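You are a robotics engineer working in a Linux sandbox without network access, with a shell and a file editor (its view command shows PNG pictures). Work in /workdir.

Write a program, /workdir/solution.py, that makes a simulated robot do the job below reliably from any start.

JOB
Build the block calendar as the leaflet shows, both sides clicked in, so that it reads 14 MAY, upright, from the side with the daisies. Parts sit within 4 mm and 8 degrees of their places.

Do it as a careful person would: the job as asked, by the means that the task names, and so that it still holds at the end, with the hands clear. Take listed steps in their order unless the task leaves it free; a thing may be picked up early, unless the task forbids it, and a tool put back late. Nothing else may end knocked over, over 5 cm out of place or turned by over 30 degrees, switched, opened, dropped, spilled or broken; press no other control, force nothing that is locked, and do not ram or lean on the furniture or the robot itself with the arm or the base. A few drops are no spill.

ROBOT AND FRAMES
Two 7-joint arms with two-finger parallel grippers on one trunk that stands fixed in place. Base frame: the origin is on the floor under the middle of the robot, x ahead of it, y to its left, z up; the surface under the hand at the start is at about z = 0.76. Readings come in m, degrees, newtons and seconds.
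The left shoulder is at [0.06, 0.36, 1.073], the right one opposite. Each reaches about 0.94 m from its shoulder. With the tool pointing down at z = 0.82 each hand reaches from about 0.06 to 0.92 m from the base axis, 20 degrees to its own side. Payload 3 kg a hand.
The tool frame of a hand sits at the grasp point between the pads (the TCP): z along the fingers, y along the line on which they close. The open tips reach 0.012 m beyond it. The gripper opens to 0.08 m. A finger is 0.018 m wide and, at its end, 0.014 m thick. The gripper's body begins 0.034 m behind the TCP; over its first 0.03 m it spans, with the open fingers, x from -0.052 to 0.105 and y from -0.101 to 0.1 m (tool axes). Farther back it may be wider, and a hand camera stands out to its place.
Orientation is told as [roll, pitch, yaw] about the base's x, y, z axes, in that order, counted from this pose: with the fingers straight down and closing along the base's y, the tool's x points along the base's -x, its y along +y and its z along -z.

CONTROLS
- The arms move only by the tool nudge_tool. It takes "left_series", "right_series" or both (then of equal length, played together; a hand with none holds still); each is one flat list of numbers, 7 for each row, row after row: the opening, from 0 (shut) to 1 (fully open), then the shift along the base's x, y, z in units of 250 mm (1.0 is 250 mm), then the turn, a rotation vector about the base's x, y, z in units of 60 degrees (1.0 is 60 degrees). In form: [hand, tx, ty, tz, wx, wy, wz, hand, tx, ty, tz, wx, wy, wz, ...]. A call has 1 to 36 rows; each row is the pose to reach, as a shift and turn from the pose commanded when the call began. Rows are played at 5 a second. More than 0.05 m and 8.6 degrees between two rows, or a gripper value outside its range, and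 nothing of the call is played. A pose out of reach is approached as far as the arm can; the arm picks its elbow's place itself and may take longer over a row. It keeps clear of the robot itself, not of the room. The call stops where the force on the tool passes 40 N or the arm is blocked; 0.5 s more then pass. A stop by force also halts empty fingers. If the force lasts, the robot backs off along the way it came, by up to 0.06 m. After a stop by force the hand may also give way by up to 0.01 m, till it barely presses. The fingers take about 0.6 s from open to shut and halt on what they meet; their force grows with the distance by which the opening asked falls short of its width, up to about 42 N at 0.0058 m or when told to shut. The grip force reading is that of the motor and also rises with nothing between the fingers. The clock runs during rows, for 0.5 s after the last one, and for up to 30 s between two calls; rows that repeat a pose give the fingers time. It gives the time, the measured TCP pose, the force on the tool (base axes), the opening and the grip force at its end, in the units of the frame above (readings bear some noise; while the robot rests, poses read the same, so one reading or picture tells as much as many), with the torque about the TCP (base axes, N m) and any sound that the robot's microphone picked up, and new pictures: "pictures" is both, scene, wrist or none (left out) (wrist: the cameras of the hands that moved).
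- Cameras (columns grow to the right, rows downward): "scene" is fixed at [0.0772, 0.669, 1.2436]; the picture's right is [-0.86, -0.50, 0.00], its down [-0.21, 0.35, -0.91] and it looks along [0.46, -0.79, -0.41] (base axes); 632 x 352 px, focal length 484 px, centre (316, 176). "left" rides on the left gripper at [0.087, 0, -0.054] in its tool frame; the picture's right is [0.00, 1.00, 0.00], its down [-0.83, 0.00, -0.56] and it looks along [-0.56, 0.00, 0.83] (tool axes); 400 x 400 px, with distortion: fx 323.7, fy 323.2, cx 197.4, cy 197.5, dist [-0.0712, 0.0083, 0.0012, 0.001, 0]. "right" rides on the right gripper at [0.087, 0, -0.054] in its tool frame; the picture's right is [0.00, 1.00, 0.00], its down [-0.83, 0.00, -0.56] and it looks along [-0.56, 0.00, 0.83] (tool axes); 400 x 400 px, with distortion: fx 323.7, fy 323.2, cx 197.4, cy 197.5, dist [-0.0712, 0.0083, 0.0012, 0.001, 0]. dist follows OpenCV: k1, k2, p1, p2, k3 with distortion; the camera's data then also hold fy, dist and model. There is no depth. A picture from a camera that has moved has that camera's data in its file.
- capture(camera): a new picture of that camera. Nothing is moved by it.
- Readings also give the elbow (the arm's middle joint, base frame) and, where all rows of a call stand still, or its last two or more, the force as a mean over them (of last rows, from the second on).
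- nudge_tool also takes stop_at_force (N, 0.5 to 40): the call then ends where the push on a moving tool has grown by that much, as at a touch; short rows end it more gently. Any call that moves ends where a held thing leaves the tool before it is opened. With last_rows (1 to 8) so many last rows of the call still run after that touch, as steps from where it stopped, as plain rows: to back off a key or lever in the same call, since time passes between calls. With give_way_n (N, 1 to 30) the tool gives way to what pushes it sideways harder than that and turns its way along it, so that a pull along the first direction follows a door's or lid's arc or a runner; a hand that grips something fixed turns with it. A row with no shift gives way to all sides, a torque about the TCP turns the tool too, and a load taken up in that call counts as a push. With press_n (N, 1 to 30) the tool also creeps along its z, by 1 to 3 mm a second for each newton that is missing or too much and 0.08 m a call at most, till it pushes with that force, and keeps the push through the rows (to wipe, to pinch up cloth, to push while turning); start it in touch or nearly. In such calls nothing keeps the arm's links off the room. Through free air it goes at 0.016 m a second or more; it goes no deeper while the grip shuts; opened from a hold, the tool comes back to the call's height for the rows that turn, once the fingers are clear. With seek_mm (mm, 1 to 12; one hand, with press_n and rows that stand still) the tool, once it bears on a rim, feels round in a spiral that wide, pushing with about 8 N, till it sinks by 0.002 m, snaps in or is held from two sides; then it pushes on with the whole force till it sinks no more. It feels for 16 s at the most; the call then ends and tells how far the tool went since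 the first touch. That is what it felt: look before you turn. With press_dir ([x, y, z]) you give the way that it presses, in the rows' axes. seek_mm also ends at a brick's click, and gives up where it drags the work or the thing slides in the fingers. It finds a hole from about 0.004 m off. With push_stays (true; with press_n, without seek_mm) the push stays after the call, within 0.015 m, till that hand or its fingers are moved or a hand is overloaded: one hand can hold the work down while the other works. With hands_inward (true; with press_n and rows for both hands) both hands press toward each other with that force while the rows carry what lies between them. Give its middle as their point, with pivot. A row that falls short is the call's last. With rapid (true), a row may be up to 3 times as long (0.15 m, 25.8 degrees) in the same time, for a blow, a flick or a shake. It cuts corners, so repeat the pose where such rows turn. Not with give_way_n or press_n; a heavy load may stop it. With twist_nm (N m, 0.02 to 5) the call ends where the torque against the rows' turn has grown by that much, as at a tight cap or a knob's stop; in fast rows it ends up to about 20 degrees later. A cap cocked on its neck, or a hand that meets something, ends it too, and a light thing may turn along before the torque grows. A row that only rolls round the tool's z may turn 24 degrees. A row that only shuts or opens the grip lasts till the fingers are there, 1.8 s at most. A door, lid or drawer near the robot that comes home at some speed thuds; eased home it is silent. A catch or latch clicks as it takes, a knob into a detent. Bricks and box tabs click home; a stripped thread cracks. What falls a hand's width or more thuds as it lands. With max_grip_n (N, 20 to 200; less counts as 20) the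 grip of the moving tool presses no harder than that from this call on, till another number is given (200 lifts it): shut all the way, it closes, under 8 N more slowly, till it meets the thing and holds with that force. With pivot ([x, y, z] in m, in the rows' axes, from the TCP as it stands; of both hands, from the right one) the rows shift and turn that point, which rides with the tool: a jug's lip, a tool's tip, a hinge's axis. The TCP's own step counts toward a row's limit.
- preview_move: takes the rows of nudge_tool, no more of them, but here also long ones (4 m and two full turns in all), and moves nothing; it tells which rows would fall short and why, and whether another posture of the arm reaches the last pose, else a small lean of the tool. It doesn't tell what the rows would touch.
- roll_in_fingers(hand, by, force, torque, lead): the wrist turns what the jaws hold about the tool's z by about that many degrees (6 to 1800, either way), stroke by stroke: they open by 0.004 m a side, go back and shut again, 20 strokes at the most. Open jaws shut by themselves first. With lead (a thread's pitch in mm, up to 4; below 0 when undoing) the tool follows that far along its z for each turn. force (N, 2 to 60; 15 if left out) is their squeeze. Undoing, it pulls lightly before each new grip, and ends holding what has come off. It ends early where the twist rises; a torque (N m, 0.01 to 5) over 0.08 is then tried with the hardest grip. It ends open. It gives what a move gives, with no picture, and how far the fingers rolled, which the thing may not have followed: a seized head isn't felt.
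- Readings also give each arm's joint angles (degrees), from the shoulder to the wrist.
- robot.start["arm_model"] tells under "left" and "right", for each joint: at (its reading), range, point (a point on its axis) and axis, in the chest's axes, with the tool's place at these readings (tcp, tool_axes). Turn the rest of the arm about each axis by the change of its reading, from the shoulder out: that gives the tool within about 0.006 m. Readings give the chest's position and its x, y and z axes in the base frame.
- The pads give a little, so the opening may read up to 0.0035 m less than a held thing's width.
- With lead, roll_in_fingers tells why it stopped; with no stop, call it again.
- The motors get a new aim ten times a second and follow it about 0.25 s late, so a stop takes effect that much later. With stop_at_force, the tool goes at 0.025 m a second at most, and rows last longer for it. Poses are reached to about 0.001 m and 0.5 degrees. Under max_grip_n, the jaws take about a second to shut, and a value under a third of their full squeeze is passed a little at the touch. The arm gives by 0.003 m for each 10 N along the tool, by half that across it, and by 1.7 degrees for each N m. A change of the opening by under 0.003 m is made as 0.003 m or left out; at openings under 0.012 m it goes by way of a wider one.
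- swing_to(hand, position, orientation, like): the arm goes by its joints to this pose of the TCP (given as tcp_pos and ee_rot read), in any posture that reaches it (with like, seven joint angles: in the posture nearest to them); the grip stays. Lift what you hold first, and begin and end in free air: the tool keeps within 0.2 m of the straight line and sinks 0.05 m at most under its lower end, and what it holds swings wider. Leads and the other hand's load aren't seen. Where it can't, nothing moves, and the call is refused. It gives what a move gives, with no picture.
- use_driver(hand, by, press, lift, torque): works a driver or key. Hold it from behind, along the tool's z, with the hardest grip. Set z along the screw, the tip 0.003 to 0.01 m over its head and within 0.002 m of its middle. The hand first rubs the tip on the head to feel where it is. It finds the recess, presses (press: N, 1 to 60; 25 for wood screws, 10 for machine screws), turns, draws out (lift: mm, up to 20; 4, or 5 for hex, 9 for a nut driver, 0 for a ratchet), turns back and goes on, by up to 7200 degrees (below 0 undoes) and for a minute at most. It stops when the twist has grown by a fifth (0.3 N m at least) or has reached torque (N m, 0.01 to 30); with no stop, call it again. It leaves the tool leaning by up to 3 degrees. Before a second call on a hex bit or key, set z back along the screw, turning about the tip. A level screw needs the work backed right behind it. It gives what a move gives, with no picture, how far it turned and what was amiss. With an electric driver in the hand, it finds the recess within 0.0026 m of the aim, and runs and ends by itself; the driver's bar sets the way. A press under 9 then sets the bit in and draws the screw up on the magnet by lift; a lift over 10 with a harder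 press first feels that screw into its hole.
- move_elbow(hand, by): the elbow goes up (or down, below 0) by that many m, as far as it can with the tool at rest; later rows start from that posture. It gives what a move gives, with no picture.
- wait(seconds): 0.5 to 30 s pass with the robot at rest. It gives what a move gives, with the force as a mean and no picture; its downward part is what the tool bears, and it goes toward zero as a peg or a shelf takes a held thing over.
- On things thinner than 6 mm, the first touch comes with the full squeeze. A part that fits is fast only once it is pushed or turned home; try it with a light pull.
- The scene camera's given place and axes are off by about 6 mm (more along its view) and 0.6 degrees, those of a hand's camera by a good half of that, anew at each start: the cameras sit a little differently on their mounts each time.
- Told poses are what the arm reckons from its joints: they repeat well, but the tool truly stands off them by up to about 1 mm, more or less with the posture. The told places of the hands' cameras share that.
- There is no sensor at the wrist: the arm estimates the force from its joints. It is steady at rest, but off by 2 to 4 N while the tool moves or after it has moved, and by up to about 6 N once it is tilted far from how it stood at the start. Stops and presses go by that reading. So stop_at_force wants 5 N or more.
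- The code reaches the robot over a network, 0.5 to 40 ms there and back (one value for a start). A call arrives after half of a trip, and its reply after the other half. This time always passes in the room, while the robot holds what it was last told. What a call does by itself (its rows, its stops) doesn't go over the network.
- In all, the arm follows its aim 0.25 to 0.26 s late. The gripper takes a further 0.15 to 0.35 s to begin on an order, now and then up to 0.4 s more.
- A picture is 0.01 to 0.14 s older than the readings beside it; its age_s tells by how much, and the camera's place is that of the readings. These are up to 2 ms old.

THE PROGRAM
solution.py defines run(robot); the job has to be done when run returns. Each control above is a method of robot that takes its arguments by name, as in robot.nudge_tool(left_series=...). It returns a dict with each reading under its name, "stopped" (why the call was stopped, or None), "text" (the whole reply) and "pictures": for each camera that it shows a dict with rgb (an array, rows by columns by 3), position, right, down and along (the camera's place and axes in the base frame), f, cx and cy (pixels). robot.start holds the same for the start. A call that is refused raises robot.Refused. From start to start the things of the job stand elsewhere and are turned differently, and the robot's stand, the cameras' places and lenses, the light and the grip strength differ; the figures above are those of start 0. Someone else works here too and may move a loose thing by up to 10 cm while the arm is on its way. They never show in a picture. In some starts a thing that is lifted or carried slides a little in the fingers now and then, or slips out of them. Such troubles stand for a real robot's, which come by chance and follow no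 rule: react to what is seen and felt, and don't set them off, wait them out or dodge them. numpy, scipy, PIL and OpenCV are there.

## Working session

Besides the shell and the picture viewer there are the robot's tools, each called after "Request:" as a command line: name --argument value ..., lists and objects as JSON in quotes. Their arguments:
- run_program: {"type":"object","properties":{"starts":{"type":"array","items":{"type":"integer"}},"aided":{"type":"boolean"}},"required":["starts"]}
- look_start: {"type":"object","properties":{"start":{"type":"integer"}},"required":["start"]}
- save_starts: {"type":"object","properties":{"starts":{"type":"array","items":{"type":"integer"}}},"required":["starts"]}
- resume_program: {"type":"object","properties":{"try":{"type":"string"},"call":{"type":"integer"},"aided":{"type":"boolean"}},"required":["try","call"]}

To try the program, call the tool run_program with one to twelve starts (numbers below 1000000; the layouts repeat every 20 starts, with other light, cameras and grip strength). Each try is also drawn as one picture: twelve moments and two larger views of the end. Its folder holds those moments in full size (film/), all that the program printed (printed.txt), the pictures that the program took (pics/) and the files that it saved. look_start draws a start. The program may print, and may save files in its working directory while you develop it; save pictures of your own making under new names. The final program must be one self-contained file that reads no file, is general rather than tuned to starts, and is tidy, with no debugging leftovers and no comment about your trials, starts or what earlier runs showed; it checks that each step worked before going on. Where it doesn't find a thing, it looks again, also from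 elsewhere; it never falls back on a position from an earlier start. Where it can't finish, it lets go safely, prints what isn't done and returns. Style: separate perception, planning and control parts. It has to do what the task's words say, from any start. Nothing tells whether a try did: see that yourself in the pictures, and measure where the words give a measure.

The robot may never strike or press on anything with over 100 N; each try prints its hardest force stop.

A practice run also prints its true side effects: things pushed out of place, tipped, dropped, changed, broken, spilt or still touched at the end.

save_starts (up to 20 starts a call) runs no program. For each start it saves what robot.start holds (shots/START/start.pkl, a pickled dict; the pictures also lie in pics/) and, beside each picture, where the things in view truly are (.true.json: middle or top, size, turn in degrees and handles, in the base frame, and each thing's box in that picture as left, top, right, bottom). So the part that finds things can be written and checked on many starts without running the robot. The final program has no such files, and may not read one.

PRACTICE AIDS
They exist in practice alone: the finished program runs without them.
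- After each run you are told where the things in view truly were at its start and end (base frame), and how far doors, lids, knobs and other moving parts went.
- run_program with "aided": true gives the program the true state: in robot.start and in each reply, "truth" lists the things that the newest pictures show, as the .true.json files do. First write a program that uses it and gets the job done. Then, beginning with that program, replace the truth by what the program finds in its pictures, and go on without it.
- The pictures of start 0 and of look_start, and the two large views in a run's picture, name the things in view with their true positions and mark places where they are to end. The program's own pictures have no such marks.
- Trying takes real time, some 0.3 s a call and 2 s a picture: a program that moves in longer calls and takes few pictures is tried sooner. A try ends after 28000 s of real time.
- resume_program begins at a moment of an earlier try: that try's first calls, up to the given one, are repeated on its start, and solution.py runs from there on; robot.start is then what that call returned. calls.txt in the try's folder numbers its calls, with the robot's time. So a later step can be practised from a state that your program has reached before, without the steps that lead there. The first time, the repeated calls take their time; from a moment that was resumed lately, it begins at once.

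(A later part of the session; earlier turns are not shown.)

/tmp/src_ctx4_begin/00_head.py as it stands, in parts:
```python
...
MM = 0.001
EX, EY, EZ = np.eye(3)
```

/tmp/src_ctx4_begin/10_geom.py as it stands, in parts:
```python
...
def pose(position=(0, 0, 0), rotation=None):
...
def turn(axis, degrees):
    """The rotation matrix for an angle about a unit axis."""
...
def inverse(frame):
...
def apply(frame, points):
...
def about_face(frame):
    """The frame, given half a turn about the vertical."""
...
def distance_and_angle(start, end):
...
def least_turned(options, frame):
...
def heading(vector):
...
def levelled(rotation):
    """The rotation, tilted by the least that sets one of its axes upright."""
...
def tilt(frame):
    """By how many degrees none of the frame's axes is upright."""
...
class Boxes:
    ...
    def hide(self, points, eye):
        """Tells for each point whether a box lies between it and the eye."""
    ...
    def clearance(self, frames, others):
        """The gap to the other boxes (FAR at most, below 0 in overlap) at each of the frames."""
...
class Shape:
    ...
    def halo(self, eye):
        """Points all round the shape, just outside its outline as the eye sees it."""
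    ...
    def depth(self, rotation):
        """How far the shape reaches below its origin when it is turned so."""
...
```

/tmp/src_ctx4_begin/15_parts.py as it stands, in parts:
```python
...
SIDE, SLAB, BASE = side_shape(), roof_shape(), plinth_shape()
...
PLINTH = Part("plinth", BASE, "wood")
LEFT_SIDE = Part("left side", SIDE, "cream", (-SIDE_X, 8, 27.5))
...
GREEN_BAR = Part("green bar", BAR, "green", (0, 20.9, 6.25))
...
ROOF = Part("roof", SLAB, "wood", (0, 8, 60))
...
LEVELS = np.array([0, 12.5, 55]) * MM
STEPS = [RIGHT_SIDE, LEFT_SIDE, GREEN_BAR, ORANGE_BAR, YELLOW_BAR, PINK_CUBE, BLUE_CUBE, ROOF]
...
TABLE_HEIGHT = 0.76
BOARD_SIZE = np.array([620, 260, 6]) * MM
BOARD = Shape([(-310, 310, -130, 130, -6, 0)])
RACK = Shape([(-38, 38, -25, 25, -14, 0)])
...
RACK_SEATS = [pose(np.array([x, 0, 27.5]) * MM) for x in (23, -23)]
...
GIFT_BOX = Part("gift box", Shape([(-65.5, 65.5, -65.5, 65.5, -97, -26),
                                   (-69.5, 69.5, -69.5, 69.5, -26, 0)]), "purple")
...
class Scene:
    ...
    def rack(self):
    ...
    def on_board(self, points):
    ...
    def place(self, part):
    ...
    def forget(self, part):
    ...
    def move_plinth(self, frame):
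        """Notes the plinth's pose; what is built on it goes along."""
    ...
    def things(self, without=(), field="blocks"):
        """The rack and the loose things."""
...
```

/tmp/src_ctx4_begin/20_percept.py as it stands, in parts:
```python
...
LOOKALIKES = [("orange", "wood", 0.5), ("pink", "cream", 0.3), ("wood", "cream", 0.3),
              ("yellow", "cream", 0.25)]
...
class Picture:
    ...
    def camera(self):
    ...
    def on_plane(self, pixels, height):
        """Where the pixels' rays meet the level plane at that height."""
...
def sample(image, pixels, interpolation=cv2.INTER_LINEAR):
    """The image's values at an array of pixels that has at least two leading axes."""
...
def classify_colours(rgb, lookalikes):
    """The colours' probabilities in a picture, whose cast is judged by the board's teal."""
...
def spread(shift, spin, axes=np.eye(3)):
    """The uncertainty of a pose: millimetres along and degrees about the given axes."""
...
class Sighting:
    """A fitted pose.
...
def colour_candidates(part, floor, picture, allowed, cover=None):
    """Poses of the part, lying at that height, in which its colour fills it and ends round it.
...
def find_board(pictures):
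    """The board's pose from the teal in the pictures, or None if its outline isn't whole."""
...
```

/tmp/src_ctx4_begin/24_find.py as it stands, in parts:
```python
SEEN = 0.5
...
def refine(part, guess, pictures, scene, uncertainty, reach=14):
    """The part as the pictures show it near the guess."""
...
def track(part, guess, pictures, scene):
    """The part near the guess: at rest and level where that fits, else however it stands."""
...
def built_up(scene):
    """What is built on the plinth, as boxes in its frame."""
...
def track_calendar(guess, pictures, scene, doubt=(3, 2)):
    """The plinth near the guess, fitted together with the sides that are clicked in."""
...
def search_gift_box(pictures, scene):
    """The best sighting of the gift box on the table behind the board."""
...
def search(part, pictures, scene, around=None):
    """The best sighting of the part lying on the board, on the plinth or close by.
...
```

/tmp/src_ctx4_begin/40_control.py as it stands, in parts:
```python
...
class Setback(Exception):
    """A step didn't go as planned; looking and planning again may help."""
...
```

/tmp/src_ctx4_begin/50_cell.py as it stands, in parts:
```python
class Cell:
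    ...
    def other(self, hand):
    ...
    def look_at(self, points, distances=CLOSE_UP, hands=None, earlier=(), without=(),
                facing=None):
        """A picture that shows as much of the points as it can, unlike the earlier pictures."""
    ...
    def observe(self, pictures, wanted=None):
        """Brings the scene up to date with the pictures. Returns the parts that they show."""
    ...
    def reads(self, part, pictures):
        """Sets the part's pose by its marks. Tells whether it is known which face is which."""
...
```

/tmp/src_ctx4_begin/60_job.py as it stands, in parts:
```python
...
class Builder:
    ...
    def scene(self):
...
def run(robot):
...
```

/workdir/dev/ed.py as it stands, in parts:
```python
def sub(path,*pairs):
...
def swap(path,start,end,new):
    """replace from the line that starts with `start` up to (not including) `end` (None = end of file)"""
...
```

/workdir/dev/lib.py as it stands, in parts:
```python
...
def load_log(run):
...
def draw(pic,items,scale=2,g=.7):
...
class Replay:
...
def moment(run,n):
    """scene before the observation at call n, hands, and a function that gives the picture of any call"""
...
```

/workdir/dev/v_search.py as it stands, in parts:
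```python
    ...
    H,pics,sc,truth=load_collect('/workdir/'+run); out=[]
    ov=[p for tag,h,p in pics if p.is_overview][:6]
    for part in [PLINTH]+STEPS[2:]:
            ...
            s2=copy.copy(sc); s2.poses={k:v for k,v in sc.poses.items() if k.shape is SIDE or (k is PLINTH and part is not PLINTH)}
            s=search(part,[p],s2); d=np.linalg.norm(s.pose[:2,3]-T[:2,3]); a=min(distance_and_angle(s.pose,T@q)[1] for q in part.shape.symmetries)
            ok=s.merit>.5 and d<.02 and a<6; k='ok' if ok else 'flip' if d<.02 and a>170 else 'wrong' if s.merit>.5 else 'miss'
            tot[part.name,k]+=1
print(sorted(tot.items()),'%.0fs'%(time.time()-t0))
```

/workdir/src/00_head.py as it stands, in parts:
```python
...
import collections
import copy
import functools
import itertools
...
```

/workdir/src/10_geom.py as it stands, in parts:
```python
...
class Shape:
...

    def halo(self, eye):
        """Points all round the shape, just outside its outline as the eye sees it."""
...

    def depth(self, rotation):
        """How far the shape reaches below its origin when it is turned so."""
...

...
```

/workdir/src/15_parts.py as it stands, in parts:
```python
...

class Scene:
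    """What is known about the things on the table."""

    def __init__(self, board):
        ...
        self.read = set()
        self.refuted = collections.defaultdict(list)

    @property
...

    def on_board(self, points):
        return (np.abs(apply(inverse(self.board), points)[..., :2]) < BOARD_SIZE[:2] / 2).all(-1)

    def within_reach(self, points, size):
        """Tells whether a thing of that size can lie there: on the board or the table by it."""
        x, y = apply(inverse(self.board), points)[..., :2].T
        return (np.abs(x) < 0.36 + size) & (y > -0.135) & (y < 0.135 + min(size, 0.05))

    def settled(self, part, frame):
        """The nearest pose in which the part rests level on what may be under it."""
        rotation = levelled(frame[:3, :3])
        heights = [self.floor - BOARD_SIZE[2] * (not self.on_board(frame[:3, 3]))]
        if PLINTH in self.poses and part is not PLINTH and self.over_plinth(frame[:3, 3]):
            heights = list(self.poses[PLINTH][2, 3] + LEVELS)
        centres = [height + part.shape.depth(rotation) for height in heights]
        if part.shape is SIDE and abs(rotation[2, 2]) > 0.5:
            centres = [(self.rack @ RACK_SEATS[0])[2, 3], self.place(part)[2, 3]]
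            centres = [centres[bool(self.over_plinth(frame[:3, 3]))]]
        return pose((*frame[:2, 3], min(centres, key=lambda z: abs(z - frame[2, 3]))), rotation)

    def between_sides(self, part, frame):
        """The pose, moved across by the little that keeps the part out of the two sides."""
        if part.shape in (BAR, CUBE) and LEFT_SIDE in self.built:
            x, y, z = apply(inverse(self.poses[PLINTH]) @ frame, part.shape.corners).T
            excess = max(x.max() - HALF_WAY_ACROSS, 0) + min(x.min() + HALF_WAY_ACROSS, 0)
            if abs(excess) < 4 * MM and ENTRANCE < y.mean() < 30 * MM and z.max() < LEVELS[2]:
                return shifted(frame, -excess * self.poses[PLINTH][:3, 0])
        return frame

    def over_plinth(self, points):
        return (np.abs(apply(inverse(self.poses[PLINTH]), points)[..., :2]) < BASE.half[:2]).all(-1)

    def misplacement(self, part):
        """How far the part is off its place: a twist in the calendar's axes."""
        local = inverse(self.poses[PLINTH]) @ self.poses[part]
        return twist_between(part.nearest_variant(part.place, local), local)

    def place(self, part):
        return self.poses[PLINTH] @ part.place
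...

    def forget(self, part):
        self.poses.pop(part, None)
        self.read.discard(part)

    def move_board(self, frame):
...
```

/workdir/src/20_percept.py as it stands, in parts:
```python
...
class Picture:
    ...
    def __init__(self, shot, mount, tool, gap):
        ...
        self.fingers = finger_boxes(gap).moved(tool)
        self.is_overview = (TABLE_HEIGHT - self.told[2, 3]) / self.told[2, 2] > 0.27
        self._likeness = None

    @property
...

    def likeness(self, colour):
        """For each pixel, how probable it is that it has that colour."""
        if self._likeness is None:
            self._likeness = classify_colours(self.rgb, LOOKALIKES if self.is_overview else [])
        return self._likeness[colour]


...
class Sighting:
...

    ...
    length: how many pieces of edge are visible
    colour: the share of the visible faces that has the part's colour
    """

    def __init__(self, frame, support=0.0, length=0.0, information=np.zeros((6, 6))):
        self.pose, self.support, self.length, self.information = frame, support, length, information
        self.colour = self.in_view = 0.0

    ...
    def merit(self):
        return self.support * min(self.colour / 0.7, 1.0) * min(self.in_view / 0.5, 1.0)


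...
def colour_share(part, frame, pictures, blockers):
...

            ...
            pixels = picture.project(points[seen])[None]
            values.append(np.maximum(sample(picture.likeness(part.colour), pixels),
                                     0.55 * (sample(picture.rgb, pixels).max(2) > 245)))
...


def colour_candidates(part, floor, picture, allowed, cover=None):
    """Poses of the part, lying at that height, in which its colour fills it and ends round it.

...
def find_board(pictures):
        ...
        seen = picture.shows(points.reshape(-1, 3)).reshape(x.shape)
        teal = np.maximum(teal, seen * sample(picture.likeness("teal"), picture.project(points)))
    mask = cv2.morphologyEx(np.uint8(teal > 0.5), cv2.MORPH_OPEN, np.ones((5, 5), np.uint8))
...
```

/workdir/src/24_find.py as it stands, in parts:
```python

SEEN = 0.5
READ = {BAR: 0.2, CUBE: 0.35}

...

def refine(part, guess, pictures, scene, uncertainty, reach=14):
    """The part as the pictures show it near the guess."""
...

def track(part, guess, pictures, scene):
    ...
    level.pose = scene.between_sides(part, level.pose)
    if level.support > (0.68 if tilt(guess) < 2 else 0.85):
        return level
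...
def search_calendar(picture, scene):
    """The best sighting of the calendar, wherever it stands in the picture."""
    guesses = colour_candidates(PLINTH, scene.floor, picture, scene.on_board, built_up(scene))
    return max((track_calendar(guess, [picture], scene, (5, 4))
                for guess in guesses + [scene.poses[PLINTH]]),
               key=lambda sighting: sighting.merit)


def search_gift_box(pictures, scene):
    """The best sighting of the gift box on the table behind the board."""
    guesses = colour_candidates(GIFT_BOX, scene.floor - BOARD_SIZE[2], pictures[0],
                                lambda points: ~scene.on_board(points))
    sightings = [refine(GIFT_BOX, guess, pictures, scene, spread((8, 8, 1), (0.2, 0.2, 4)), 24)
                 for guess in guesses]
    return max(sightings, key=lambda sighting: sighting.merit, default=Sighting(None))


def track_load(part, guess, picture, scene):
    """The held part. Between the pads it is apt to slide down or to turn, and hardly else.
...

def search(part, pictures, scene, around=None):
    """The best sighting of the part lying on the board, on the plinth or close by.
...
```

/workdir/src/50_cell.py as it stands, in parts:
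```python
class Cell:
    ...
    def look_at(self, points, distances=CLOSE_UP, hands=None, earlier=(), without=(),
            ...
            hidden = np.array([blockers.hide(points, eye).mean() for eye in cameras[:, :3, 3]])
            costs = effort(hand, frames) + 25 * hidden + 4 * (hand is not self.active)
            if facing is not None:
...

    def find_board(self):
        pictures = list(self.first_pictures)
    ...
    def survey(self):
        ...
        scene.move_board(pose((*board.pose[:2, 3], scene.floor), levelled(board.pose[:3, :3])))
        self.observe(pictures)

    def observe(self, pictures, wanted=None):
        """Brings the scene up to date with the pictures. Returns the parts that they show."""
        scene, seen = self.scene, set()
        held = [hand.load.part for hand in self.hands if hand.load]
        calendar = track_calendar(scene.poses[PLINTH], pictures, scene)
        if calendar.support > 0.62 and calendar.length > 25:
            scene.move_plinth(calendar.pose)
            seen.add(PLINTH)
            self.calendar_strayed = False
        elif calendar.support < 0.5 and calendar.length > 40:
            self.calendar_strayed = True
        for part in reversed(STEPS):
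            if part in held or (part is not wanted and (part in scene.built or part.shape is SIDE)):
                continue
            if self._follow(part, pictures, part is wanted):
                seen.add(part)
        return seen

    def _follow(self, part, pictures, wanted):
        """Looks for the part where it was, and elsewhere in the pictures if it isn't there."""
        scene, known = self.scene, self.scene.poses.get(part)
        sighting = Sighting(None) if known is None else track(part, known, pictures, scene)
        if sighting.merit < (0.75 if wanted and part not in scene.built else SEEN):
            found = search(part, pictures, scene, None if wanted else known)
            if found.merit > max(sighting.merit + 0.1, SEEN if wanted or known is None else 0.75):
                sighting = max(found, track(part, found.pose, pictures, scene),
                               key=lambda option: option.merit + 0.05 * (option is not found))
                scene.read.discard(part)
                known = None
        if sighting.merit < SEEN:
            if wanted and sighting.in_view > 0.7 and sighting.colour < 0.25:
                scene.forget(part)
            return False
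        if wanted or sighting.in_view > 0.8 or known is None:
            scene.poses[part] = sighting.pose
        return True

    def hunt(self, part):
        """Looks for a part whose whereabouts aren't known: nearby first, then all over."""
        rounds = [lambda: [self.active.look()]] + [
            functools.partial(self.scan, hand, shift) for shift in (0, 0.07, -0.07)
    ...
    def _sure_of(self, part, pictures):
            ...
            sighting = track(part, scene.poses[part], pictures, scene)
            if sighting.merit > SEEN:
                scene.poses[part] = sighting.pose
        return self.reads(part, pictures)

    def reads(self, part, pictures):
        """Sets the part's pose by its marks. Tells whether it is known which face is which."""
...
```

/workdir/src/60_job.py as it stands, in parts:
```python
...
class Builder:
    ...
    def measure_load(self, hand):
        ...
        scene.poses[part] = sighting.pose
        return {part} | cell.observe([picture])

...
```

```bash
cd /workdir; cat > /tmp/e1.py <<'EOF'
exec(open('/workdir/dev/ed.py').read())
swap('10_','    def halo(self, eye):','    def depth(self','')
sub('20_','''        self.is_overview = (TABLE_HEIGHT - self.told[2, 3]) / self.told[2, 2] > 0.27
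        self._likeness = None
''','''        self.range = (self.told[2, 3] - TABLE_HEIGHT) / max(-self.told[2, 2], 0.3)
''','''    def likeness(self, colour):
        """For each pixel, how probable it is that it has that colour."""
        if self._likeness is None:
            self._likeness = classify_colours(self.rgb, LOOKALIKES if self.is_overview else [])
        return self._likeness[colour]
''','''    @functools.cached_property
    def likeness(self):
        """For each colour and pixel, how probable it is that the pixel has that colour."""
        return classify_colours(self.rgb, LOOKALIKES if self.range > 0.27 else [])

    @functools.cached_property
    def edginess(self):
        """How near each pixel is to an edge: one image for each 30 degrees, stacked in rows."""
        smooth = cv2.GaussianBlur(self.rgb, (0, 0), 1.0)
        down, right = np.gradient(2 * smooth / (3 + 0.02 * smooth.mean(2, keepdims=True)),
                                  axis=(0, 1))
        window, images = (1 + 2 * round(1.2 * MM * self.lens[0, 0] / self.range),) * 2, []
        for way in np.exp(1j * np.radians(range(0, 180, 30))):
            change = (right + 1j * down) * np.complex64(way).conj()
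            contrast = np.linalg.norm(change.imag, axis=2) - np.linalg.norm(change.real, axis=2)
            images.append(cv2.blur(cv2.dilate(1 - 2 / (2 + contrast.clip(0)), np.ones(window)),
                                   window))
        return np.vstack(images)
''','picture.likeness(part.colour), pixels),','picture.likeness[part.colour], pixels),',
'picture.likeness("teal")','picture.likeness["teal"]')
swap('20_','def colour_candidates(','def find_board(','''def rough_fits(part, frames, picture, skin=None):
    """How well the part fits the picture at each of many poses, in three shares.

    They tell how much of its skin has its colour, how much of a rim round it has that colour,
    too, and how much of its outline lies on edges. Pixels are complex numbers here.
    """
    views = np.float32(picture.lens @ inverse(picture.camera)[:3] @ frames)

    def project(points):
        x, y, z = (views @ np.float32(np.insert(points, 3, 1, axis=1).T)).swapaxes(0, 1)
        return (x + 1j * y) / np.maximum(z, 0.01)

    def share(image, pixels, layer=0):
        inside = ((pixels.real > 0) & (pixels.real < picture.size[0] - 1)
                  & (pixels.imag > 0) & (pixels.imag < picture.size[1] - 1))
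        grid = np.stack([pixels.real, pixels.imag + layer * picture.size[1]], -1)
        return np.where(inside, sample(image, grid), 0.25).mean(1)

    corners, rows = project(part.shape.corners), np.arange(len(frames))[:, None]
    ways = np.complex64(np.exp(-2j * np.pi * np.arange(16) / 16))
    hull = corners[rows, (corners[:, None] * ways[:, None]).real.argmax(2)]
    legs = np.roll(hull, -1, axis=1) - hull
    ends = np.abs(legs).cumsum(1)
    stations = ends[:, -1:] * np.float32(np.arange(0.5, 32) / 32)
    leg = rows, (ends[:, None] < stations[..., None]).sum(2)
    along = legs[leg] / np.abs(legs[leg])
    outline = hull[leg] + legs[leg] - along * (ends[leg] - stations)
    rim = outline - 1j * along * (4 * MM * picture.lens[0, 0] / views[:, 2, 3:])
    likeness = picture.likeness[part.colour]
    return (share(likeness, project(part.shape.skin[::2] if skin is None else skin)),
            share(likeness, rim),
            share(picture.edginess, outline, np.round(np.angle(along) * 6 / np.pi) % 6))


def rough_merits(*arguments):
    covered, spilt, edged = rough_fits(*arguments)
    return covered - 0.7 * spilt + 0.8 * edged - np.maximum(0.45 - covered, 0) * 3


def level_candidates(part, floor, picture, allowed, others, cover=None):
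    """The poses that fit best of those in which the part lies at that height, clear of others.

    cover: boxes in the part's frame that hide some of it
    """
    shape = part.shape
    rotation, period = shape.stance, min(shape.period, 180)
    pixels = np.argwhere(picture.likeness[part.colour][::2, ::2] > 0.3)[:, ::-1] * 2.0
    middle = rotation @ shape.blocks.centres[0]
    centres = picture.on_plane(pixels, floor + shape.depth(rotation) + middle[2])
    centres = centres[np.linalg.norm(centres - picture.camera[:3, 3], axis=1) < 0.5]
    pitch = max(2.5 * MM, np.sort(shape.half)[1] / 6)
    cells = np.unique(np.round(centres[allowed(centres), :2] / pitch), axis=0)
    if not len(cells):
        return []
    centres = np.insert(cells * pitch, 2, centres[0, 2], axis=1)
    frames, merits = [], []
    for angle in range(0, period, 6):
        turned = pose(rotation=turn(EZ, angle) @ rotation) @ pose(-shape.blocks.centres[0])
        frames.append(np.tile(turned, (len(centres), 1, 1)))
        frames[-1][:, :3, 3] += centres
        eye = apply(inverse(turned), picture.camera[:3, 3] - centres.mean(0))
        skin = cover and shape.skin[~cover.hide(shape.skin, eye)]
        merits.append(rough_merits(part, frames[-1], picture, skin))
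    found = best_distinct(shape, np.concatenate(frames), np.concatenate(merits), others,
                          6 if part is PLINTH else 4)
    return found + [about_face(frame) for frame in found if shape.period > period]


def tumbled_candidates(part, point, floor, pictures, others):
    """Poses near the point, turned any way, that fit the pictures. Found by annealing."""
    shape, random = part.shape, np.random.default_rng(len(pictures))
    frames, merits = np.tile(pose(point), (1500, 1, 1)), np.full(1500, -np.inf)
    for step, size in enumerate(np.append([9, 9, 9], np.geomspace(0.7, 0.04, 120))):
        if step in (20, 50):
            best = np.argsort(-merits)[:len(merits) // 3]
            frames, merits = frames[best], merits[best]
        trials, moves = frames.copy(), random.normal(size=(2, len(frames), 3))
        trials[:, :3, 3] += moves[0] * min(size, 0.7) * 15 * MM
        trials[:, :3, :3] = Rotation.from_rotvec(moves[1] * size / 2).as_matrix() @ frames[:, :3, :3]
        lowest = floor - (trials[:, 2, :3] @ shape.corners.T).min(1)
        trials[:, 2, 3] = np.maximum(trials[:, 2, 3], lowest)
        new = np.mean([rough_merits(part, trials, picture) for picture in pictures], axis=0)
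        frames[new > merits], merits = trials[new > merits], np.maximum(new, merits)
    return best_distinct(shape, frames, merits, others, 8)


def best_distinct(shape, frames, merits, others, count):
    """The best of the poses that are clear of the other things and unlike each other."""
    best = np.argsort(-merits)[:min((merits > 0.15).sum(), 3000)]
    frames, found = frames[best][shape.blocks.clearance(frames[best], others) > -5 * MM], []
    while len(found) < count and len(frames):
        found.append(frames[0])
        twins = (frames[0] @ shape.symmetries)[:, :3, :3]
        alike = np.einsum("nij,sij->ns", frames[:, :3, :3], twins).max(1) > 2.93
        near = np.linalg.norm(frames[:, :3, 3] - frames[0, :3, 3], axis=1) < shape.radius / 4
        frames = frames[~(near & alike)]
    return found


''')
swap('15_','    def on_board(self','    def between_sides','''    def on_board(self, points):
        return over(BOARD, self.board, points)

    def over_plinth(self, points):
        return over(BASE, self.poses[PLINTH], points)

    def floors(self, part):
        """The levels on which the part can lie: each one's height and a test for points over it."""
        def beside_board(points):
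            x, y = apply(inverse(self.board), points)[..., :2].T
            return (np.abs(x) < 0.42) & (np.abs(y) < 0.17) & ~self.on_board(points)

        def over_rack(points):
            return over(RACK, self.rack, points)

        def over_bare_board(points):
            return self.on_board(points) & ~over_rack(points) & ~self.over_plinth(points)

        if part is PLINTH:
            return [(self.floor, self.on_board)]
        return [(self.floor - BOARD_SIZE[2], beside_board), (self.floor, over_bare_board),
                (self.rack[2, 3], over_rack)] + [
                    (self.poses[PLINTH][2, 3] + level, self.over_plinth) for level in LEVELS]

    def settled(self, part, frame):
        """The nearest pose in which the part rests level on what may be under it."""
        rotation, floors = levelled(frame[:3, :3]), self.floors(part)
        heights = [height for height, covers in floors if covers(frame[:3, 3])] or floors[0][:1]
        centres = [height + part.shape.depth(rotation) for height in heights]
        if part.shape is SIDE and abs(rotation[2, 2]) > 0.5:
            centres += [(self.rack @ RACK_SEATS[0])[2, 3], self.place(part)[2, 3]]
        return pose((*frame[:2, 3], min(centres, key=lambda z: abs(z - frame[2, 3]))), rotation)

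    def is_settled(self, part, frame):
        distance, angle = distance_and_angle(frame, self.settled(part, frame))
        return distance < 1.5 * MM and angle < 2

''')
swap('15_','''    def over_plinth(self, points):
        return (np.abs''','    def misplacement','')
sub('15_','''class Scene:
''','''def over(shape, frame, points):
    """Tells for each point whether it is over the shape's first block."""
    return (np.abs(apply(inverse(frame), points)[..., :2]) < shape.half[:2]).all(-1)


class Scene:
''','''        self.refuted = collections.defaultdict(list)
''','''        self.last_seen = {}
        self.refuted = collections.defaultdict(list)
''')
sub('24_','(0.68 if tilt(guess) < 2 else 0.85)','(PLAIN if scene.is_settled(part, guess) else 0.85)',
'SEEN = 0.5\n','SEEN, PLAIN = 0.5, 0.68\n',
'''    guesses = colour_candidates(PLINTH, scene.floor, picture, scene.on_board, built_up(scene))
''','''    guesses = level_candidates(PLINTH, scene.floor, picture, scene.on_board,
                               scene.things([PLINTH] + scene.built), built_up(scene))
''','''    guesses = colour_candidates(GIFT_BOX, scene.floor - BOARD_SIZE[2], pictures[0],
                                lambda points: ~scene.on_board(points))
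    sightings = [refine(GIFT_BOX, guess, pictures, scene, spread((8, 8, 1), (0.2, 0.2, 4)), 24)
                 for guess in guesses]
''','''    sightings = [refine(GIFT_BOX, guess, pictures, scene, spread((8, 8, 1), (0.2, 0.2, 4)), 24)
                 for picture in pictures
                 for guess in level_candidates(GIFT_BOX, scene.floor - BOARD_SIZE[2], picture,
                                               lambda points: ~scene.on_board(points),
                                               scene.things())]
''')
swap('24_','def search(part',None,'''def search(part, pictures, scene):
    """The best sighting of the part lying anywhere, above all near where it was last seen."""
    slack = max(picture.mount.slack for picture in pictures) / MM
    others, sightings = scene.things([part]), []
    for picture, (floor, covers) in itertools.product(pictures, scene.floors(part)):
        def allowed(points):
            inside = covers(points)
            for spot in scene.refuted[part]:
                inside &= np.linalg.norm(points - spot, axis=1) > 0.025
            return inside

        same_hand = [other for other in pictures if other.mount is picture.mount]
        for guess in level_candidates(part, floor, picture, allowed, others):
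            sighting = refine(part, guess, same_hand, scene,
                              spread((2 + slack, 2 + slack, slack), (2, 2, 6)))
            last = scene.last_seen.get(part, guess[:3, 3])
            sighting.doubt = (0.25 * rough_fits(part, sighting.pose[None], picture)[1][0]
                              + 0.5 * max(np.linalg.norm(guess[:3, 3] - last) - 0.12, 0))
            sightings.append(sighting)
    return max(sightings, key=lambda sighting: sighting.merit, default=Sighting(None))


def search_tumbled(part, guess, pictures, scene):
    """The part about where the guess is, however it leans, from pictures of different sides."""
    guesses = tumbled_candidates(part, guess[:3, 3], scene.floor - BOARD_SIZE[2], pictures,
                                 scene.things([part], "solids"))
    if part.shape is SIDE:
        guesses += [frame @ pose(3 * MM * EZ, turn(EX, 180)) for frame in guesses]
    best = max((refine(part, frame, pictures, scene, spread(3, 6)) for frame in guesses + [guess]),
               key=lambda sighting: sighting.merit)
    best, plain = (track(part, frame, pictures, scene) for frame in (best.pose, guess))
    return plain if plain.merit > best.merit - 0.06 else best
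''')
sub('20_','''    colour: the share of the visible faces that has the part's colour
    """''','''    colour: the share of the visible faces that has the part's colour
    doubt: what speaks against it otherwise
    """''','self.colour = self.in_view = 0.0','self.colour = self.in_view = self.doubt = 0.0',
'''        return self.support * min(self.colour / 0.7, 1.0) * min(self.in_view / 0.5, 1.0)
''','''        return (self.support * min(self.colour / 0.7, 1.0) * min(self.in_view / 0.5, 1.0)
                - self.doubt)
''')
EOF
python3 /tmp/e1.py; sed -i 's/p.is_overview/p.range>.27/; s/s=search(part,\[p\],s2); d=/s=search(part,[p],s2); s.pose=np.eye(4) if s.pose is None else s.pose; d=/' dev/v_search.py; python3 dev/v_search.py
```

```text
[(('blue cube', 'ok'), 17), (('green bar', 'miss'), 5), (('green bar', 'ok'), 13), (('green bar', 'wrong'), 2), (('orange bar', 'miss'), 3), (('orange bar', 'ok'), 12), (('orange bar', 'wrong'), 1), (('pink cube', 'miss'), 2), (('pink cube', 'ok'), 17), (('plinth', 'ok'), 8), (('plinth', 'wrong'), 2), (('roof', 'miss'), 1), (('roof', 'ok'), 14), (('roof', 'wrong'), 1), (('yellow bar', 'miss'), 3), (('yellow bar', 'ok'), 14), (('yellow bar', 'wrong'), 2)] 24s
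```

```bash
cd /workdir; cat >> dev/v_search.py <<'EOF'
EOF
python3 - <<'EOF'
s=open('/workdir/dev/v_search.py').read()
s=s.replace("            tot[part.name,k]+=1\n","""            tot[k]+=1
            if k!='ok':
                r=refine(part,T,[p],s2,spread((8,8,6),(2,2,6)))
                print(run[5:],ov.index(p),part.name,k,'s%.2f c%.2f v%.2f dbt%.2f'%(s.support,s.colour,s.in_view,s.doubt),'d',((s.pose-T)[:3,3]*1000).round(0),'a %.0f'%a,'| true s%.2f c%.2f'%(r.support,r.colour),np.round(np.ravel(rough_fits(part,r.pose[None],p)),2),'range %.2f'%np.linalg.norm(T[:3,3]-p.camera[:3,3]))
""")
open('/workdir/dev/v_search.py','w').write(s)
EOF
python3 dev/v_search.py
```

```text
011_start0 2 yellow bar wrong s0.64 c0.74 v1.00 dbt0.00 d [-26.  19.  68.] a 1 | true s0.47 c0.99 [0.99 0.01 0.77] range 0.51
011_start0 3 yellow bar wrong s0.67 c0.72 v1.00 dbt0.00 d [-24. -23.  68.] a 0 | true s1.00 c0.99 [0.99 0.   0.78] range 0.52
011_start12 1 green bar miss s0.00 c0.00 v0.00 dbt0.00 d [-795.  183. -766.] a 88 | true s0.89 c1.00 [1.   0.09 0.71] range 0.53
011_start12 3 green bar miss s0.00 c0.00 v0.00 dbt0.00 d [-795.  183. -766.] a 88 | true s0.89 c0.76 [0.74 0.43 0.56] range 0.56
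011_start12 3 yellow bar miss s0.00 c0.00 v0.00 dbt0.00 d [-668.   30. -772.] a 42 | true s0.82 c0.99 [0.99 0.   0.78] range 0.51
012_start1 3 orange bar miss s0.54 c0.43 v1.00 dbt0.06 d [-160.  212.    1.] a 37 | true s0.79 c0.93 [0.92 0.   0.77] range 0.54
012_start1 3 yellow bar miss s0.00 c0.00 v0.00 dbt0.00 d [-721.  116. -772.] a 40 | true s0.70 c0.99 [0.99 0.   0.77] range 0.52
012_start1 3 roof miss s0.66 c0.60 v0.44 dbt0.06 d [ 70. -46.  31.] a 71 | true s0.93 c0.92 [0.92 0.   0.71] range 0.52
012_start13 3 yellow bar miss s0.00 c0.00 v0.00 dbt0.00 d [-779.  228. -772.] a 21 | true s0.80 c0.98 [0.98 0.   0.78] range 0.54
012_start18 0 green bar wrong s0.73 c0.71 v1.00 dbt0.02 d [18. 12. -1.] a 3 | true s0.57 c0.96 [0.95 0.   0.68] range 0.47
012_start18 2 green bar miss s0.00 c0.00 v0.00 dbt0.00 d [-602.   37. -772.] a 31 | true s0.69 c0.95 [0.94 0.01 0.69] range 0.52
012_start2 1 green bar wrong s0.69 c0.94 v1.00 dbt0.00 d [-4. -4. -2.] a 6 | true s0.60 c0.93 [0.9  0.03 0.74] range 0.45
012_start2 3 green bar miss s0.00 c0.00 v0.00 dbt0.00 d [-749.  284. -772.] a 83 | true s0.69 c0.86 [0.82 0.03 0.71] range 0.53
012_start2 2 orange bar wrong s0.74 c0.54 v1.00 dbt0.02 d [-30.  15.  -0.] a 1 | true s1.00 c0.95 [0.95 0.   0.81] range 0.51
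012_start3 3 green bar miss s0.00 c0.00 v0.00 dbt0.00 d [-730.  102. -772.] a 60 | true s1.00 c1.00 [1.   0.02 0.64] range 0.53
012_start5 0 plinth wrong s0.72 c0.65 v1.00 dbt0.04 d [-142.  -36.   -9.] a 2 | true s0.97 c0.86 [0.86 0.01 0.74] range 0.52
012_start5 2 plinth wrong s0.80 c0.66 v1.00 dbt0.04 d [-144.  -34.   -4.] a 3 | true s1.00 c0.87 [0.86 0.01 0.72] range 0.51
012_start5 2 orange bar miss s0.77 c0.50 v1.00 dbt0.05 d [105. 216.  16.] a 31 | true s0.80 c0.95 [0.95 0.   0.83] range 0.53
012_start5 2 roof wrong s0.81 c0.73 v1.00 dbt0.07 d [111.  38.  31.] a 2 | true s0.74 c0.93 [0.93 0.16 0.8 ] range 0.48
012_start8 1 orange bar miss s0.63 c0.46 v1.00 dbt0.02 d [-188.  254.   -4.] a 21 | true s0.67 c0.40 [0.38 0.01 0.68] range 0.55
012_start8 1 pink cube miss s0.00 c0.00 v0.00 dbt0.00 d [-801.  221. -785.] a 41 | true s0.94 c0.73 [0.72 0.05 0.67] range 0.55
012_start8 3 pink cube miss s0.00 c0.00 v0.00 dbt0.00 d [-801.  221. -785.] a 41 | true s0.94 c0.72 [0.7  0.01 0.69] range 0.55
[('miss', 14), ('ok', 95), ('wrong', 8)] 24s
```

```bash
cd /workdir; cat > /tmp/e2.py <<'EOF'
exec(open('/workdir/dev/ed.py').read())
sub('20_','axis=1) < 0.5]','axis=1) < 0.6]')
sub('15_','''        return [(self.floor - BOARD_SIZE[2], beside_board), (self.floor, over_bare_board),
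                (self.rack[2, 3], over_rack)] + [
                    (self.poses[PLINTH][2, 3] + level, self.over_plinth) for level in LEVELS]
''','''        levels = self.poses[PLINTH][2, 3] + LEVELS[:2 + bool(self.built)]
        return [(self.floor - BOARD_SIZE[2], beside_board), (self.floor, over_bare_board),
                (self.rack[2, 3], over_rack)] + [(level, self.over_plinth) for level in levels]
''')
sub('24_','''            last = scene.last_seen.get(part, guess[:3, 3])
            sighting.doubt = (0.25 * rough_fits(part, sighting.pose[None], picture)[1][0]
                              + 0.5 * max(np.linalg.norm(guess[:3, 3] - last) - 0.12, 0))
''','''            sighting.doubt = 0.25 * rough_fits(part, sighting.pose[None], picture)[1][0]
            if part in scene.last_seen:
                strayed = np.linalg.norm((guess[:3, 3] - scene.last_seen[part])[:2])
                sighting.doubt += 0.5 * max(strayed - 0.12, 0)
            elif floor > scene.floor:
                sighting.doubt += 0.15
''')
EOF
python3 /tmp/e2.py; python3 dev/v_search.py
cat > dev/v_cases.py <<'EOF'
import sys; sys.path.insert(0,'/workdir/dev')
from lib import *
S=lambda s:'s%.2f c%.2f v%.2f dbt%.2f m%.2f'%(s.support,s.colour,s.in_view,s.doubt,s.merit)+('' if s.pose is None else ' at %s tilt %.0f'%(s.pose[:3,3].round(4),tilt(s.pose)))
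sc,H,pic=moment('024_start0',122); sc.forget(LEFT_SIDE); sc.last_seen[LEFT_SIDE]=H[0].tool[:3,3]; print(H[0].tool[:3,3])
for n in (122,124,131,133):
    p=pic(n); t=time.time(); s=search(LEFT_SIDE,[p],sc); print(n,S(s),'%.1fs'%(time.time()-t),[v['centre'] for k,v in p.truth.items() if 'side' in k])
sc,H,pic=moment('024_start13',43); sc.forget(ROOF)
st,calls=load_log('/workdir/runs/024_start13'); caps=[c[1] for c in calls if c[0]=='capture' and c[1]<=43]
ov=[pic(n) for n in caps]; ov=[p for p in ov if p.range>.27][-4:]
t=time.time(); print('roof',S(search(ROOF,ov,sc)),'%.1fs'%(time.time()-t),[p.truth.get('calendar roof',{}).get('centre') for p in ov])
sc,H,pic=moment('024_start12',91); p=pic(91); print('green',S(track(GREEN_BAR,sc.poses[GREEN_BAR],[p],sc)),S(search(GREEN_BAR,[p],sc)),p.truth.get('green month bar'))
t=time.time(); print('gift',S(search_gift_box([pic(93),pic(95)],sc)),'%.1fs'%(time.time()-t))
EOF
python3 dev/v_cases.py
```

```text
011_start0 2 yellow bar miss s0.44 c0.99 v1.00 dbt0.00 d [ 2. -4.  2.] a 0 | true s0.47 c0.99 [0.99 0.01 0.77] range 0.51
012_start18 0 green bar wrong s0.73 c0.71 v1.00 dbt0.02 d [18. 12. -1.] a 3 | true s0.57 c0.96 [0.95 0.   0.68] range 0.47
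012_start2 1 green bar wrong s0.69 c0.94 v1.00 dbt0.00 d [-4. -4. -2.] a 6 | true s0.60 c0.93 [0.9  0.03 0.74] range 0.45
012_start8 1 orange bar miss s0.67 c0.48 v1.00 dbt0.00 d [ 2. -3. -0.] a 1 | true s0.67 c0.40 [0.38 0.01 0.68] range 0.55
[('miss', 2), ('ok', 113), ('wrong', 2)] 31s
[0.603 0.11  0.859]
122 s0.97 c0.88 v1.00 dbt0.10 m0.87 at [0.617 0.149 0.784] tilt 1 0.5s [[0.586, -0.083, 0.811]]
124 s1.00 c0.93 v1.00 dbt0.11 m0.89 at [0.618 0.149 0.784] tilt 1 0.9s [[0.586, -0.083, 0.811]]
131 s0.72 c0.78 v0.56 dbt0.03 m0.70 at [0.603 0.13  0.783] tilt 0 0.7s [[0.586, -0.083, 0.811]]
133 s0.41 c0.86 v0.78 dbt0.26 m0.15 at [ 0.657 -0.375  0.763] tilt 0 0.4s [[0.586, -0.083, 0.811]]
roof s0.86 c0.85 v1.00 dbt0.00 m0.86 at [ 0.672 -0.09   0.77 ] tilt 0 2.6s [[0.67, -0.09, 0.771], [0.67, -0.09, 0.771], [0.67, -0.09, 0.771], [0.67, -0.09, 0.771]]
green s0.69 c0.74 v1.00 dbt0.00 m0.69 at [ 0.785 -0.181  0.765] tilt 0 s0.70 c0.99 v1.00 dbt0.00 m0.70 at [ 0.794 -0.182  0.766] tilt 0 {'name': 'green month bar', 'centre': [0.795, -0.183, 0.766], 'size': [0.076, 0.012, 0.012], 'yaw': -88.0, 'tilt': 90, 'foot_top_z': [0.76, 0.772]}
gift s0.50 c0.71 v1.00 dbt0.00 m0.50 at [ 0.869 -0.259  0.858] tilt 0 1.0s
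```

```bash
cd /workdir; cat > /tmp/g.py <<'EOF'
import sys; sys.path.insert(0,'/workdir/dev')
from lib import *
sc,H,pic=moment('024_start12',95); P=[pic(93),pic(95)]
s=search_gift_box(P,sc); print(apply(inverse(sc.board),s.pose[:3,3]),heading((inverse(sc.board)@s.pose)[:,0]),[ (k,v) for k,v in P[0].truth.items() if 'box' in k or 'gift' in k], s.support)
for p in P: print(refine(GIFT_BOX,s.pose,[p],sc,spread(1,1)).support)
cv2.imwrite('dev/m.png',np.hstack([draw(p,[(GIFT_BOX.shape,s.pose)],1.3) for p in P])[:,:,::-1])
EOF
python3 /tmp/g.py
```

```text
[0.37  0.224 0.093] 89.63354797567052 [('box lid', {'name': 'box lid', 'centre': [0.87, -0.26, 0.857], 'size': [0.139, 0.139, 0.052], 'yaw': -90.0, 'tilt': 0, 'foot_top_z': [0.831, 0.883]}), ('gift box', {'name': 'gift box', 'centre': [0.87, -0.26, 0.808], 'size': [0.131, 0.131, 0.097], 'yaw': -90.0, 'tilt': 0, 'foot_top_z': [0.76, 0.857]})] 0.4995148995683162
0.6108022891516633
0.578825524616094
```

View /workdir/dev/m.png

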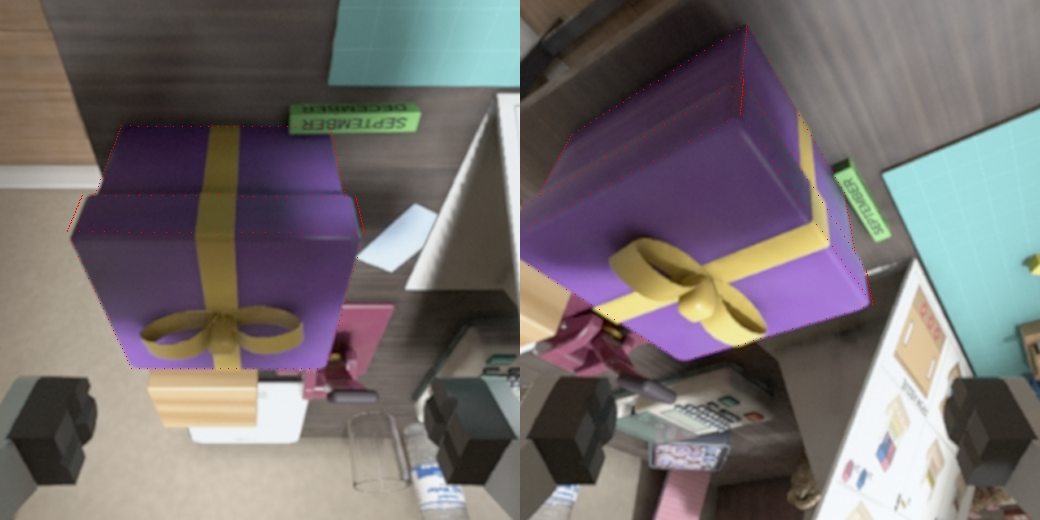

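```bash
cd /workdir; cat > /tmp/e3.py <<'EOF'
exec(open('/workdir/dev/ed.py').read())
sub('20_','''                - self.doubt)
''','''                - self.doubt)

    @property
    def rank(self):
        """Of two sightings of the same part, the one of higher rank is to be believed."""
        return self.merit + 0.6 * self.colour
''')
sub('15_','''    def forget(self, part):
        self.poses.pop(part, None)
        self.read.discard(part)
''','''    def note(self, part, frame):
        """Notes the part's pose. Which face is which stays known unless it has moved far."""
        if part in self.poses:
            frame = least_turned(frame @ part.shape.symmetries, self.poses[part])
            distance, angle = distance_and_angle(self.poses[part], frame)
            if distance > 15 * MM or angle > 20:
                self.read.discard(part)
        self.poses[part] = frame

    def forget(self, part):
        if part in self.poses:
            self.last_seen[part] = self.poses.pop(part)
        self.read.discard(part)
''')
sub('24_','SEEN, PLAIN = 0.5, 0.68\n','FAINT, SEEN, PLAIN, SHARP = 0.25, 0.5, 0.68, 0.85\n',
'else 0.85):','else SHARP):',
'''def search(part, pictures, scene):
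    """The best sighting of the part lying anywhere, above all near where it was last seen."""
''','''def search(part, pictures, scene, radius=np.inf):
    """The best sighting of the part lying within the radius of where it was last seen."""
    last = scene.poses.get(part, scene.last_seen.get(part))
''','''            inside = covers(points)
''','''            inside = covers(points) & (strayed(points) < radius)
''','''    for picture, (floor, covers) in itertools.product(pictures, scene.floors(part)):
''','''
    def strayed(points):
        return 0.0 if last is None else np.linalg.norm((points - last[:3, 3])[..., :2], axis=-1)

    for picture, (floor, covers) in itertools.product(pictures, scene.floors(part)):
''')
swap('24_','            sighting.doubt = 0.25','def search_tumbled','''            sighting.doubt = (0.25 * rough_fits(part, sighting.pose[None], picture)[1][0]
                              + 0.5 * max(strayed(guess[:3, 3]) - 0.12, 0)
                              + 0.15 * (last is None and floor > scene.floor))
            sightings.append(sighting)
    return best_of(sighting for sighting in sightings if sighting.merit > FAINT)


''')
sub('24_','''def refine(''','''def best_of(sightings):
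    return max(sightings, key=lambda sighting: sighting.rank, default=Sighting(None))


def refine(''','''    return max((track_calendar(guess, [picture], scene, (5, 4))
                for guess in guesses + [scene.poses[PLINTH]]),
               key=lambda sighting: sighting.merit)
''','''    return best_of(track_calendar(guess, [picture], scene, (5, 4))
                   for guess in guesses + [scene.poses[PLINTH]])
''','''    best = max((refine(part, frame, pictures, scene, spread(3, 6)) for frame in guesses + [guess]),
               key=lambda sighting: sighting.merit)
''','''    best = best_of(refine(part, frame, pictures, scene, spread(3, 6)) for frame in guesses + [guess])
''','plain if plain.merit > best.merit - 0.06','plain if plain.rank > best.rank - 0.08')
swap('24_','    sightings = [refine(GIFT_BOX','def track_load','''    return best_of(refine(GIFT_BOX, guess, pictures, scene, spread((8, 8, 1), (0.2, 0.2, 4)), 24)
                   for picture in pictures for guess in level_candidates(
                       GIFT_BOX, scene.floor - BOARD_SIZE[2], picture,
                       lambda points: ~scene.on_board(points), scene.things()))


''')
sub('50_','4 * (hand is not self.active)','(30 if earlier else 4) * (hand is not self.active)',
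'''        self.observe(pictures)

''','''        seen = self.observe(pictures)
        for part in STEPS:
            if part.shape is not SIDE and not (part in seen and seen[part].merit > PLAIN):
                with contextlib.suppress(Setback):
                    self.locate(part)

''','''        if sighting.merit > SEEN:
            scene.gift_box''','''        if sighting.merit > 0.4:
            scene.gift_box''')
sub('00_','import copy\n','import contextlib\nimport copy\n')
swap('50_','    def observe(','    def reads(','''    def observe(self, pictures, wanted=None):
        """Brings the scene up to date with the pictures. Returns the sightings by part."""
        scene, seen = self.scene, {}
        held = [hand.load.part for hand in self.hands if hand.load]
        calendar = track_calendar(scene.poses[PLINTH], pictures, scene)
        if calendar.support > 0.62 and calendar.length > 25:
            scene.move_plinth(calendar.pose)
            seen[PLINTH] = calendar
            self.calendar_strayed = False
        elif calendar.support < SEEN and calendar.length > 40:
            self.calendar_strayed = True
        for part in reversed(STEPS):
            if part in held or (part is not wanted and (part in scene.built or part.shape is SIDE)):
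                continue
            sighting = self._follow(part, pictures, part is wanted)
            if sighting.merit > SEEN:
                seen[part] = sighting
        return seen

    def _follow(self, part, pictures, wanted):
        """Looks for the part where it was, and elsewhere in the pictures if it isn't there."""
        scene, known = self.scene, part in self.scene.poses
        sighting = track(part, scene.poses[part], pictures, scene) if known else Sighting(None)
        gone = sighting.in_view > 0.7 and sighting.colour < 0.25
        if sighting.merit < (SHARP if wanted and part not in scene.built else SEEN):
            found = search(part, pictures, scene, 0.13 if known and not wanted else np.inf)
            enough = 0.75 if known and not wanted else FAINT if gone else SEEN
            if found.merit > enough and found.rank > sighting.rank + 0.1:
                level = track(part, found.pose, pictures, scene)
                sighting = level if level.rank > found.rank - 0.05 else found
                scene.note(part, sighting.pose)
            elif gone and wanted:
                scene.forget(part)
        if sighting.merit > SEEN and (wanted or sighting.in_view > 0.8):
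            scene.note(part, sighting.pose)
        return sighting

    def hunt(self, part):
        """Looks for a lost part: first where it was, then all over, following ever fainter leads."""
        scene, lead = self.scene, Sighting(None)
        looks = [(functools.partial(self.scan, hand, shift), enough) for shift in (0, 0.07, -0.07)
                 for hand, enough in ((self.active, SEEN), (self.other(self.active), FAINT))]
        if part in scene.last_seen:
            below = [(*scene.last_seen[part][:2, 3], scene.floor)]
            looks.insert(0, (lambda: [self.look_at(below, (0.24, 0.3))], 0.4))
        for look, enough in looks:
            with contextlib.suppress(Setback):
                pictures = look()
                if part not in self.observe(pictures, part):
                    lead = best_of([lead, search(part, pictures, scene)])
            if part not in scene.poses and lead.merit > enough:
                scene.note(part, lead.pose)
            if part in scene.poses:
                return
        scene.refuted[part].clear()
        raise Setback(f"the {part.name} isn't in sight")

    def locate(self, part):
        """Looks at the part from close by until its pose, and what it reads, are sure."""
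        scene, pictures, suspect = self.scene, [], None
        for _ in range(9):
            if part not in scene.poses:
                last_seen = scene.last_seen.get(part)
                self.hunt(part)
                pictures, suspect = [], scene.poses[part][:3, 3]
            try:
                pictures.append(self.look_at(apply(scene.poses[part], part.shape.corners),
                                             earlier=pictures, without=[part]))
                if self._sure_of(part, pictures) and self.reads(part, pictures):
                    scene.refuted[part].clear()
                    return
            except Setback:
                scene.forget(part)
            if part not in scene.poses and suspect is not None:
                scene.refuted[part].append(suspect)
                scene.last_seen[part] = last_seen
        raise Setback(f"the {part.name} isn't seen well enough")

    def _sure_of(self, part, pictures):
        """One picture will do for a part that plainly lies level; else it takes two or three."""
        scene, before = self.scene, self.scene.poses[part]
        sighting = self.observe(pictures[-1:], part).get(part)
        if part not in scene.poses:
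            return False
        plain = sighting and sighting.merit > PLAIN and scene.is_settled(part, sighting.pose)
        if distance_and_angle(before, scene.poses[part])[0] > (0.02 if plain else 0.06):
            pictures.clear()
            return False
        if plain or len(pictures) < 2:
            return plain
        sighting = search_tumbled(part, scene.poses[part], pictures[-3:], scene)
        if sighting.merit > SEEN:
            scene.note(part, sighting.pose)
        elif len(pictures) > 2:
            scene.forget(part)
        return sighting.merit > SEEN

''')
sub('60_','return {part} | cell.observe([picture])','return {part, *cell.observe([picture])}')
EOF
python3 /tmp/e3.py; python3 dev/v_search.py; sed -i 's/sc.last_seen\[LEFT_SIDE\]=H\[0\].tool\[:3,3\]/sc.last_seen[LEFT_SIDE]=H[0].tool/' dev/v_cases.py; python3 dev/v_cases.py; cat runs/024*/trace.txt | grep ' track ' | awk '{for(i=1;i<=NF;i++) if($i ~ /^s[01]\./){s=substr($i,2); print $4,int(s*10)}}' | sort | uniq -c | awk '{a[$2]=a[$2]" "$3":"$1} END{for(k in a) print k,a[k]}'
```

```text
011_start0 2 yellow bar miss s0.44 c0.99 v1.00 dbt0.00 d [ 2. -4.  2.] a 0 | true s0.47 c0.99 [0.99 0.01 0.77] range 0.51
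012_start2 1 green bar wrong s0.69 c0.94 v1.00 dbt0.00 d [-4. -4. -2.] a 6 | true s0.60 c0.93 [0.9  0.03 0.74] range 0.45
012_start8 1 orange bar miss s0.67 c0.48 v1.00 dbt0.00 d [ 2. -3. -0.] a 1 | true s0.67 c0.40 [0.38 0.01 0.68] range 0.55
[('miss', 2), ('ok', 114), ('wrong', 1)] 33s
[0.603 0.11  0.859]
122 s0.97 c0.88 v1.00 dbt0.10 m0.87 at [0.617 0.149 0.784] tilt 1 0.5s [[0.586, -0.083, 0.811]]
124 s1.00 c0.93 v1.00 dbt0.11 m0.89 at [0.618 0.149 0.784] tilt 1 1.0s [[0.586, -0.083, 0.811]]
131 s0.72 c0.78 v0.56 dbt0.03 m0.70 at [0.603 0.13  0.783] tilt 0 0.8s [[0.586, -0.083, 0.811]]
133 s0.00 c0.00 v0.00 dbt0.00 m0.00 0.4s [[0.586, -0.083, 0.811]]
roof s0.86 c0.85 v1.00 dbt0.00 m0.86 at [ 0.672 -0.09   0.77 ] tilt 0 3.0s [[0.67, -0.09, 0.771], [0.67, -0.09, 0.771], [0.67, -0.09, 0.771], [0.67, -0.09, 0.771]]
green s0.69 c0.74 v1.00 dbt0.00 m0.69 at [ 0.785 -0.181  0.765] tilt 0 s0.70 c0.99 v1.00 dbt0.00 m0.70 at [ 0.794 -0.182  0.766] tilt 0 {'name': 'green month bar', 'centre': [0.795, -0.183, 0.766], 'size': [0.076, 0.012, 0.012], 'yaw': -88.0, 'tilt': 90, 'foot_top_z': [0.76, 0.772]}
gift s0.50 c0.71 v1.00 dbt0.00 m0.50 at [ 0.869 -0.259  0.858] tilt 0 1.1s
orange  10:22 7:3 9:17
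left  1:2 10:2 2:9 3:18 4:11 5:5 6:6 7:3 8:10 9:5
yellow  0:1 10:14 4:3 5:7 7:1 8:1 9:8
right  10:2 8:6 9:14
pink  10:7 6:1 8:5 9:7
roof  10:1 5:1 8:4 9:8
green  10:20 6:3 7:9 8:5 9:5
blue  10:8 7:2 8:6 9:9
```

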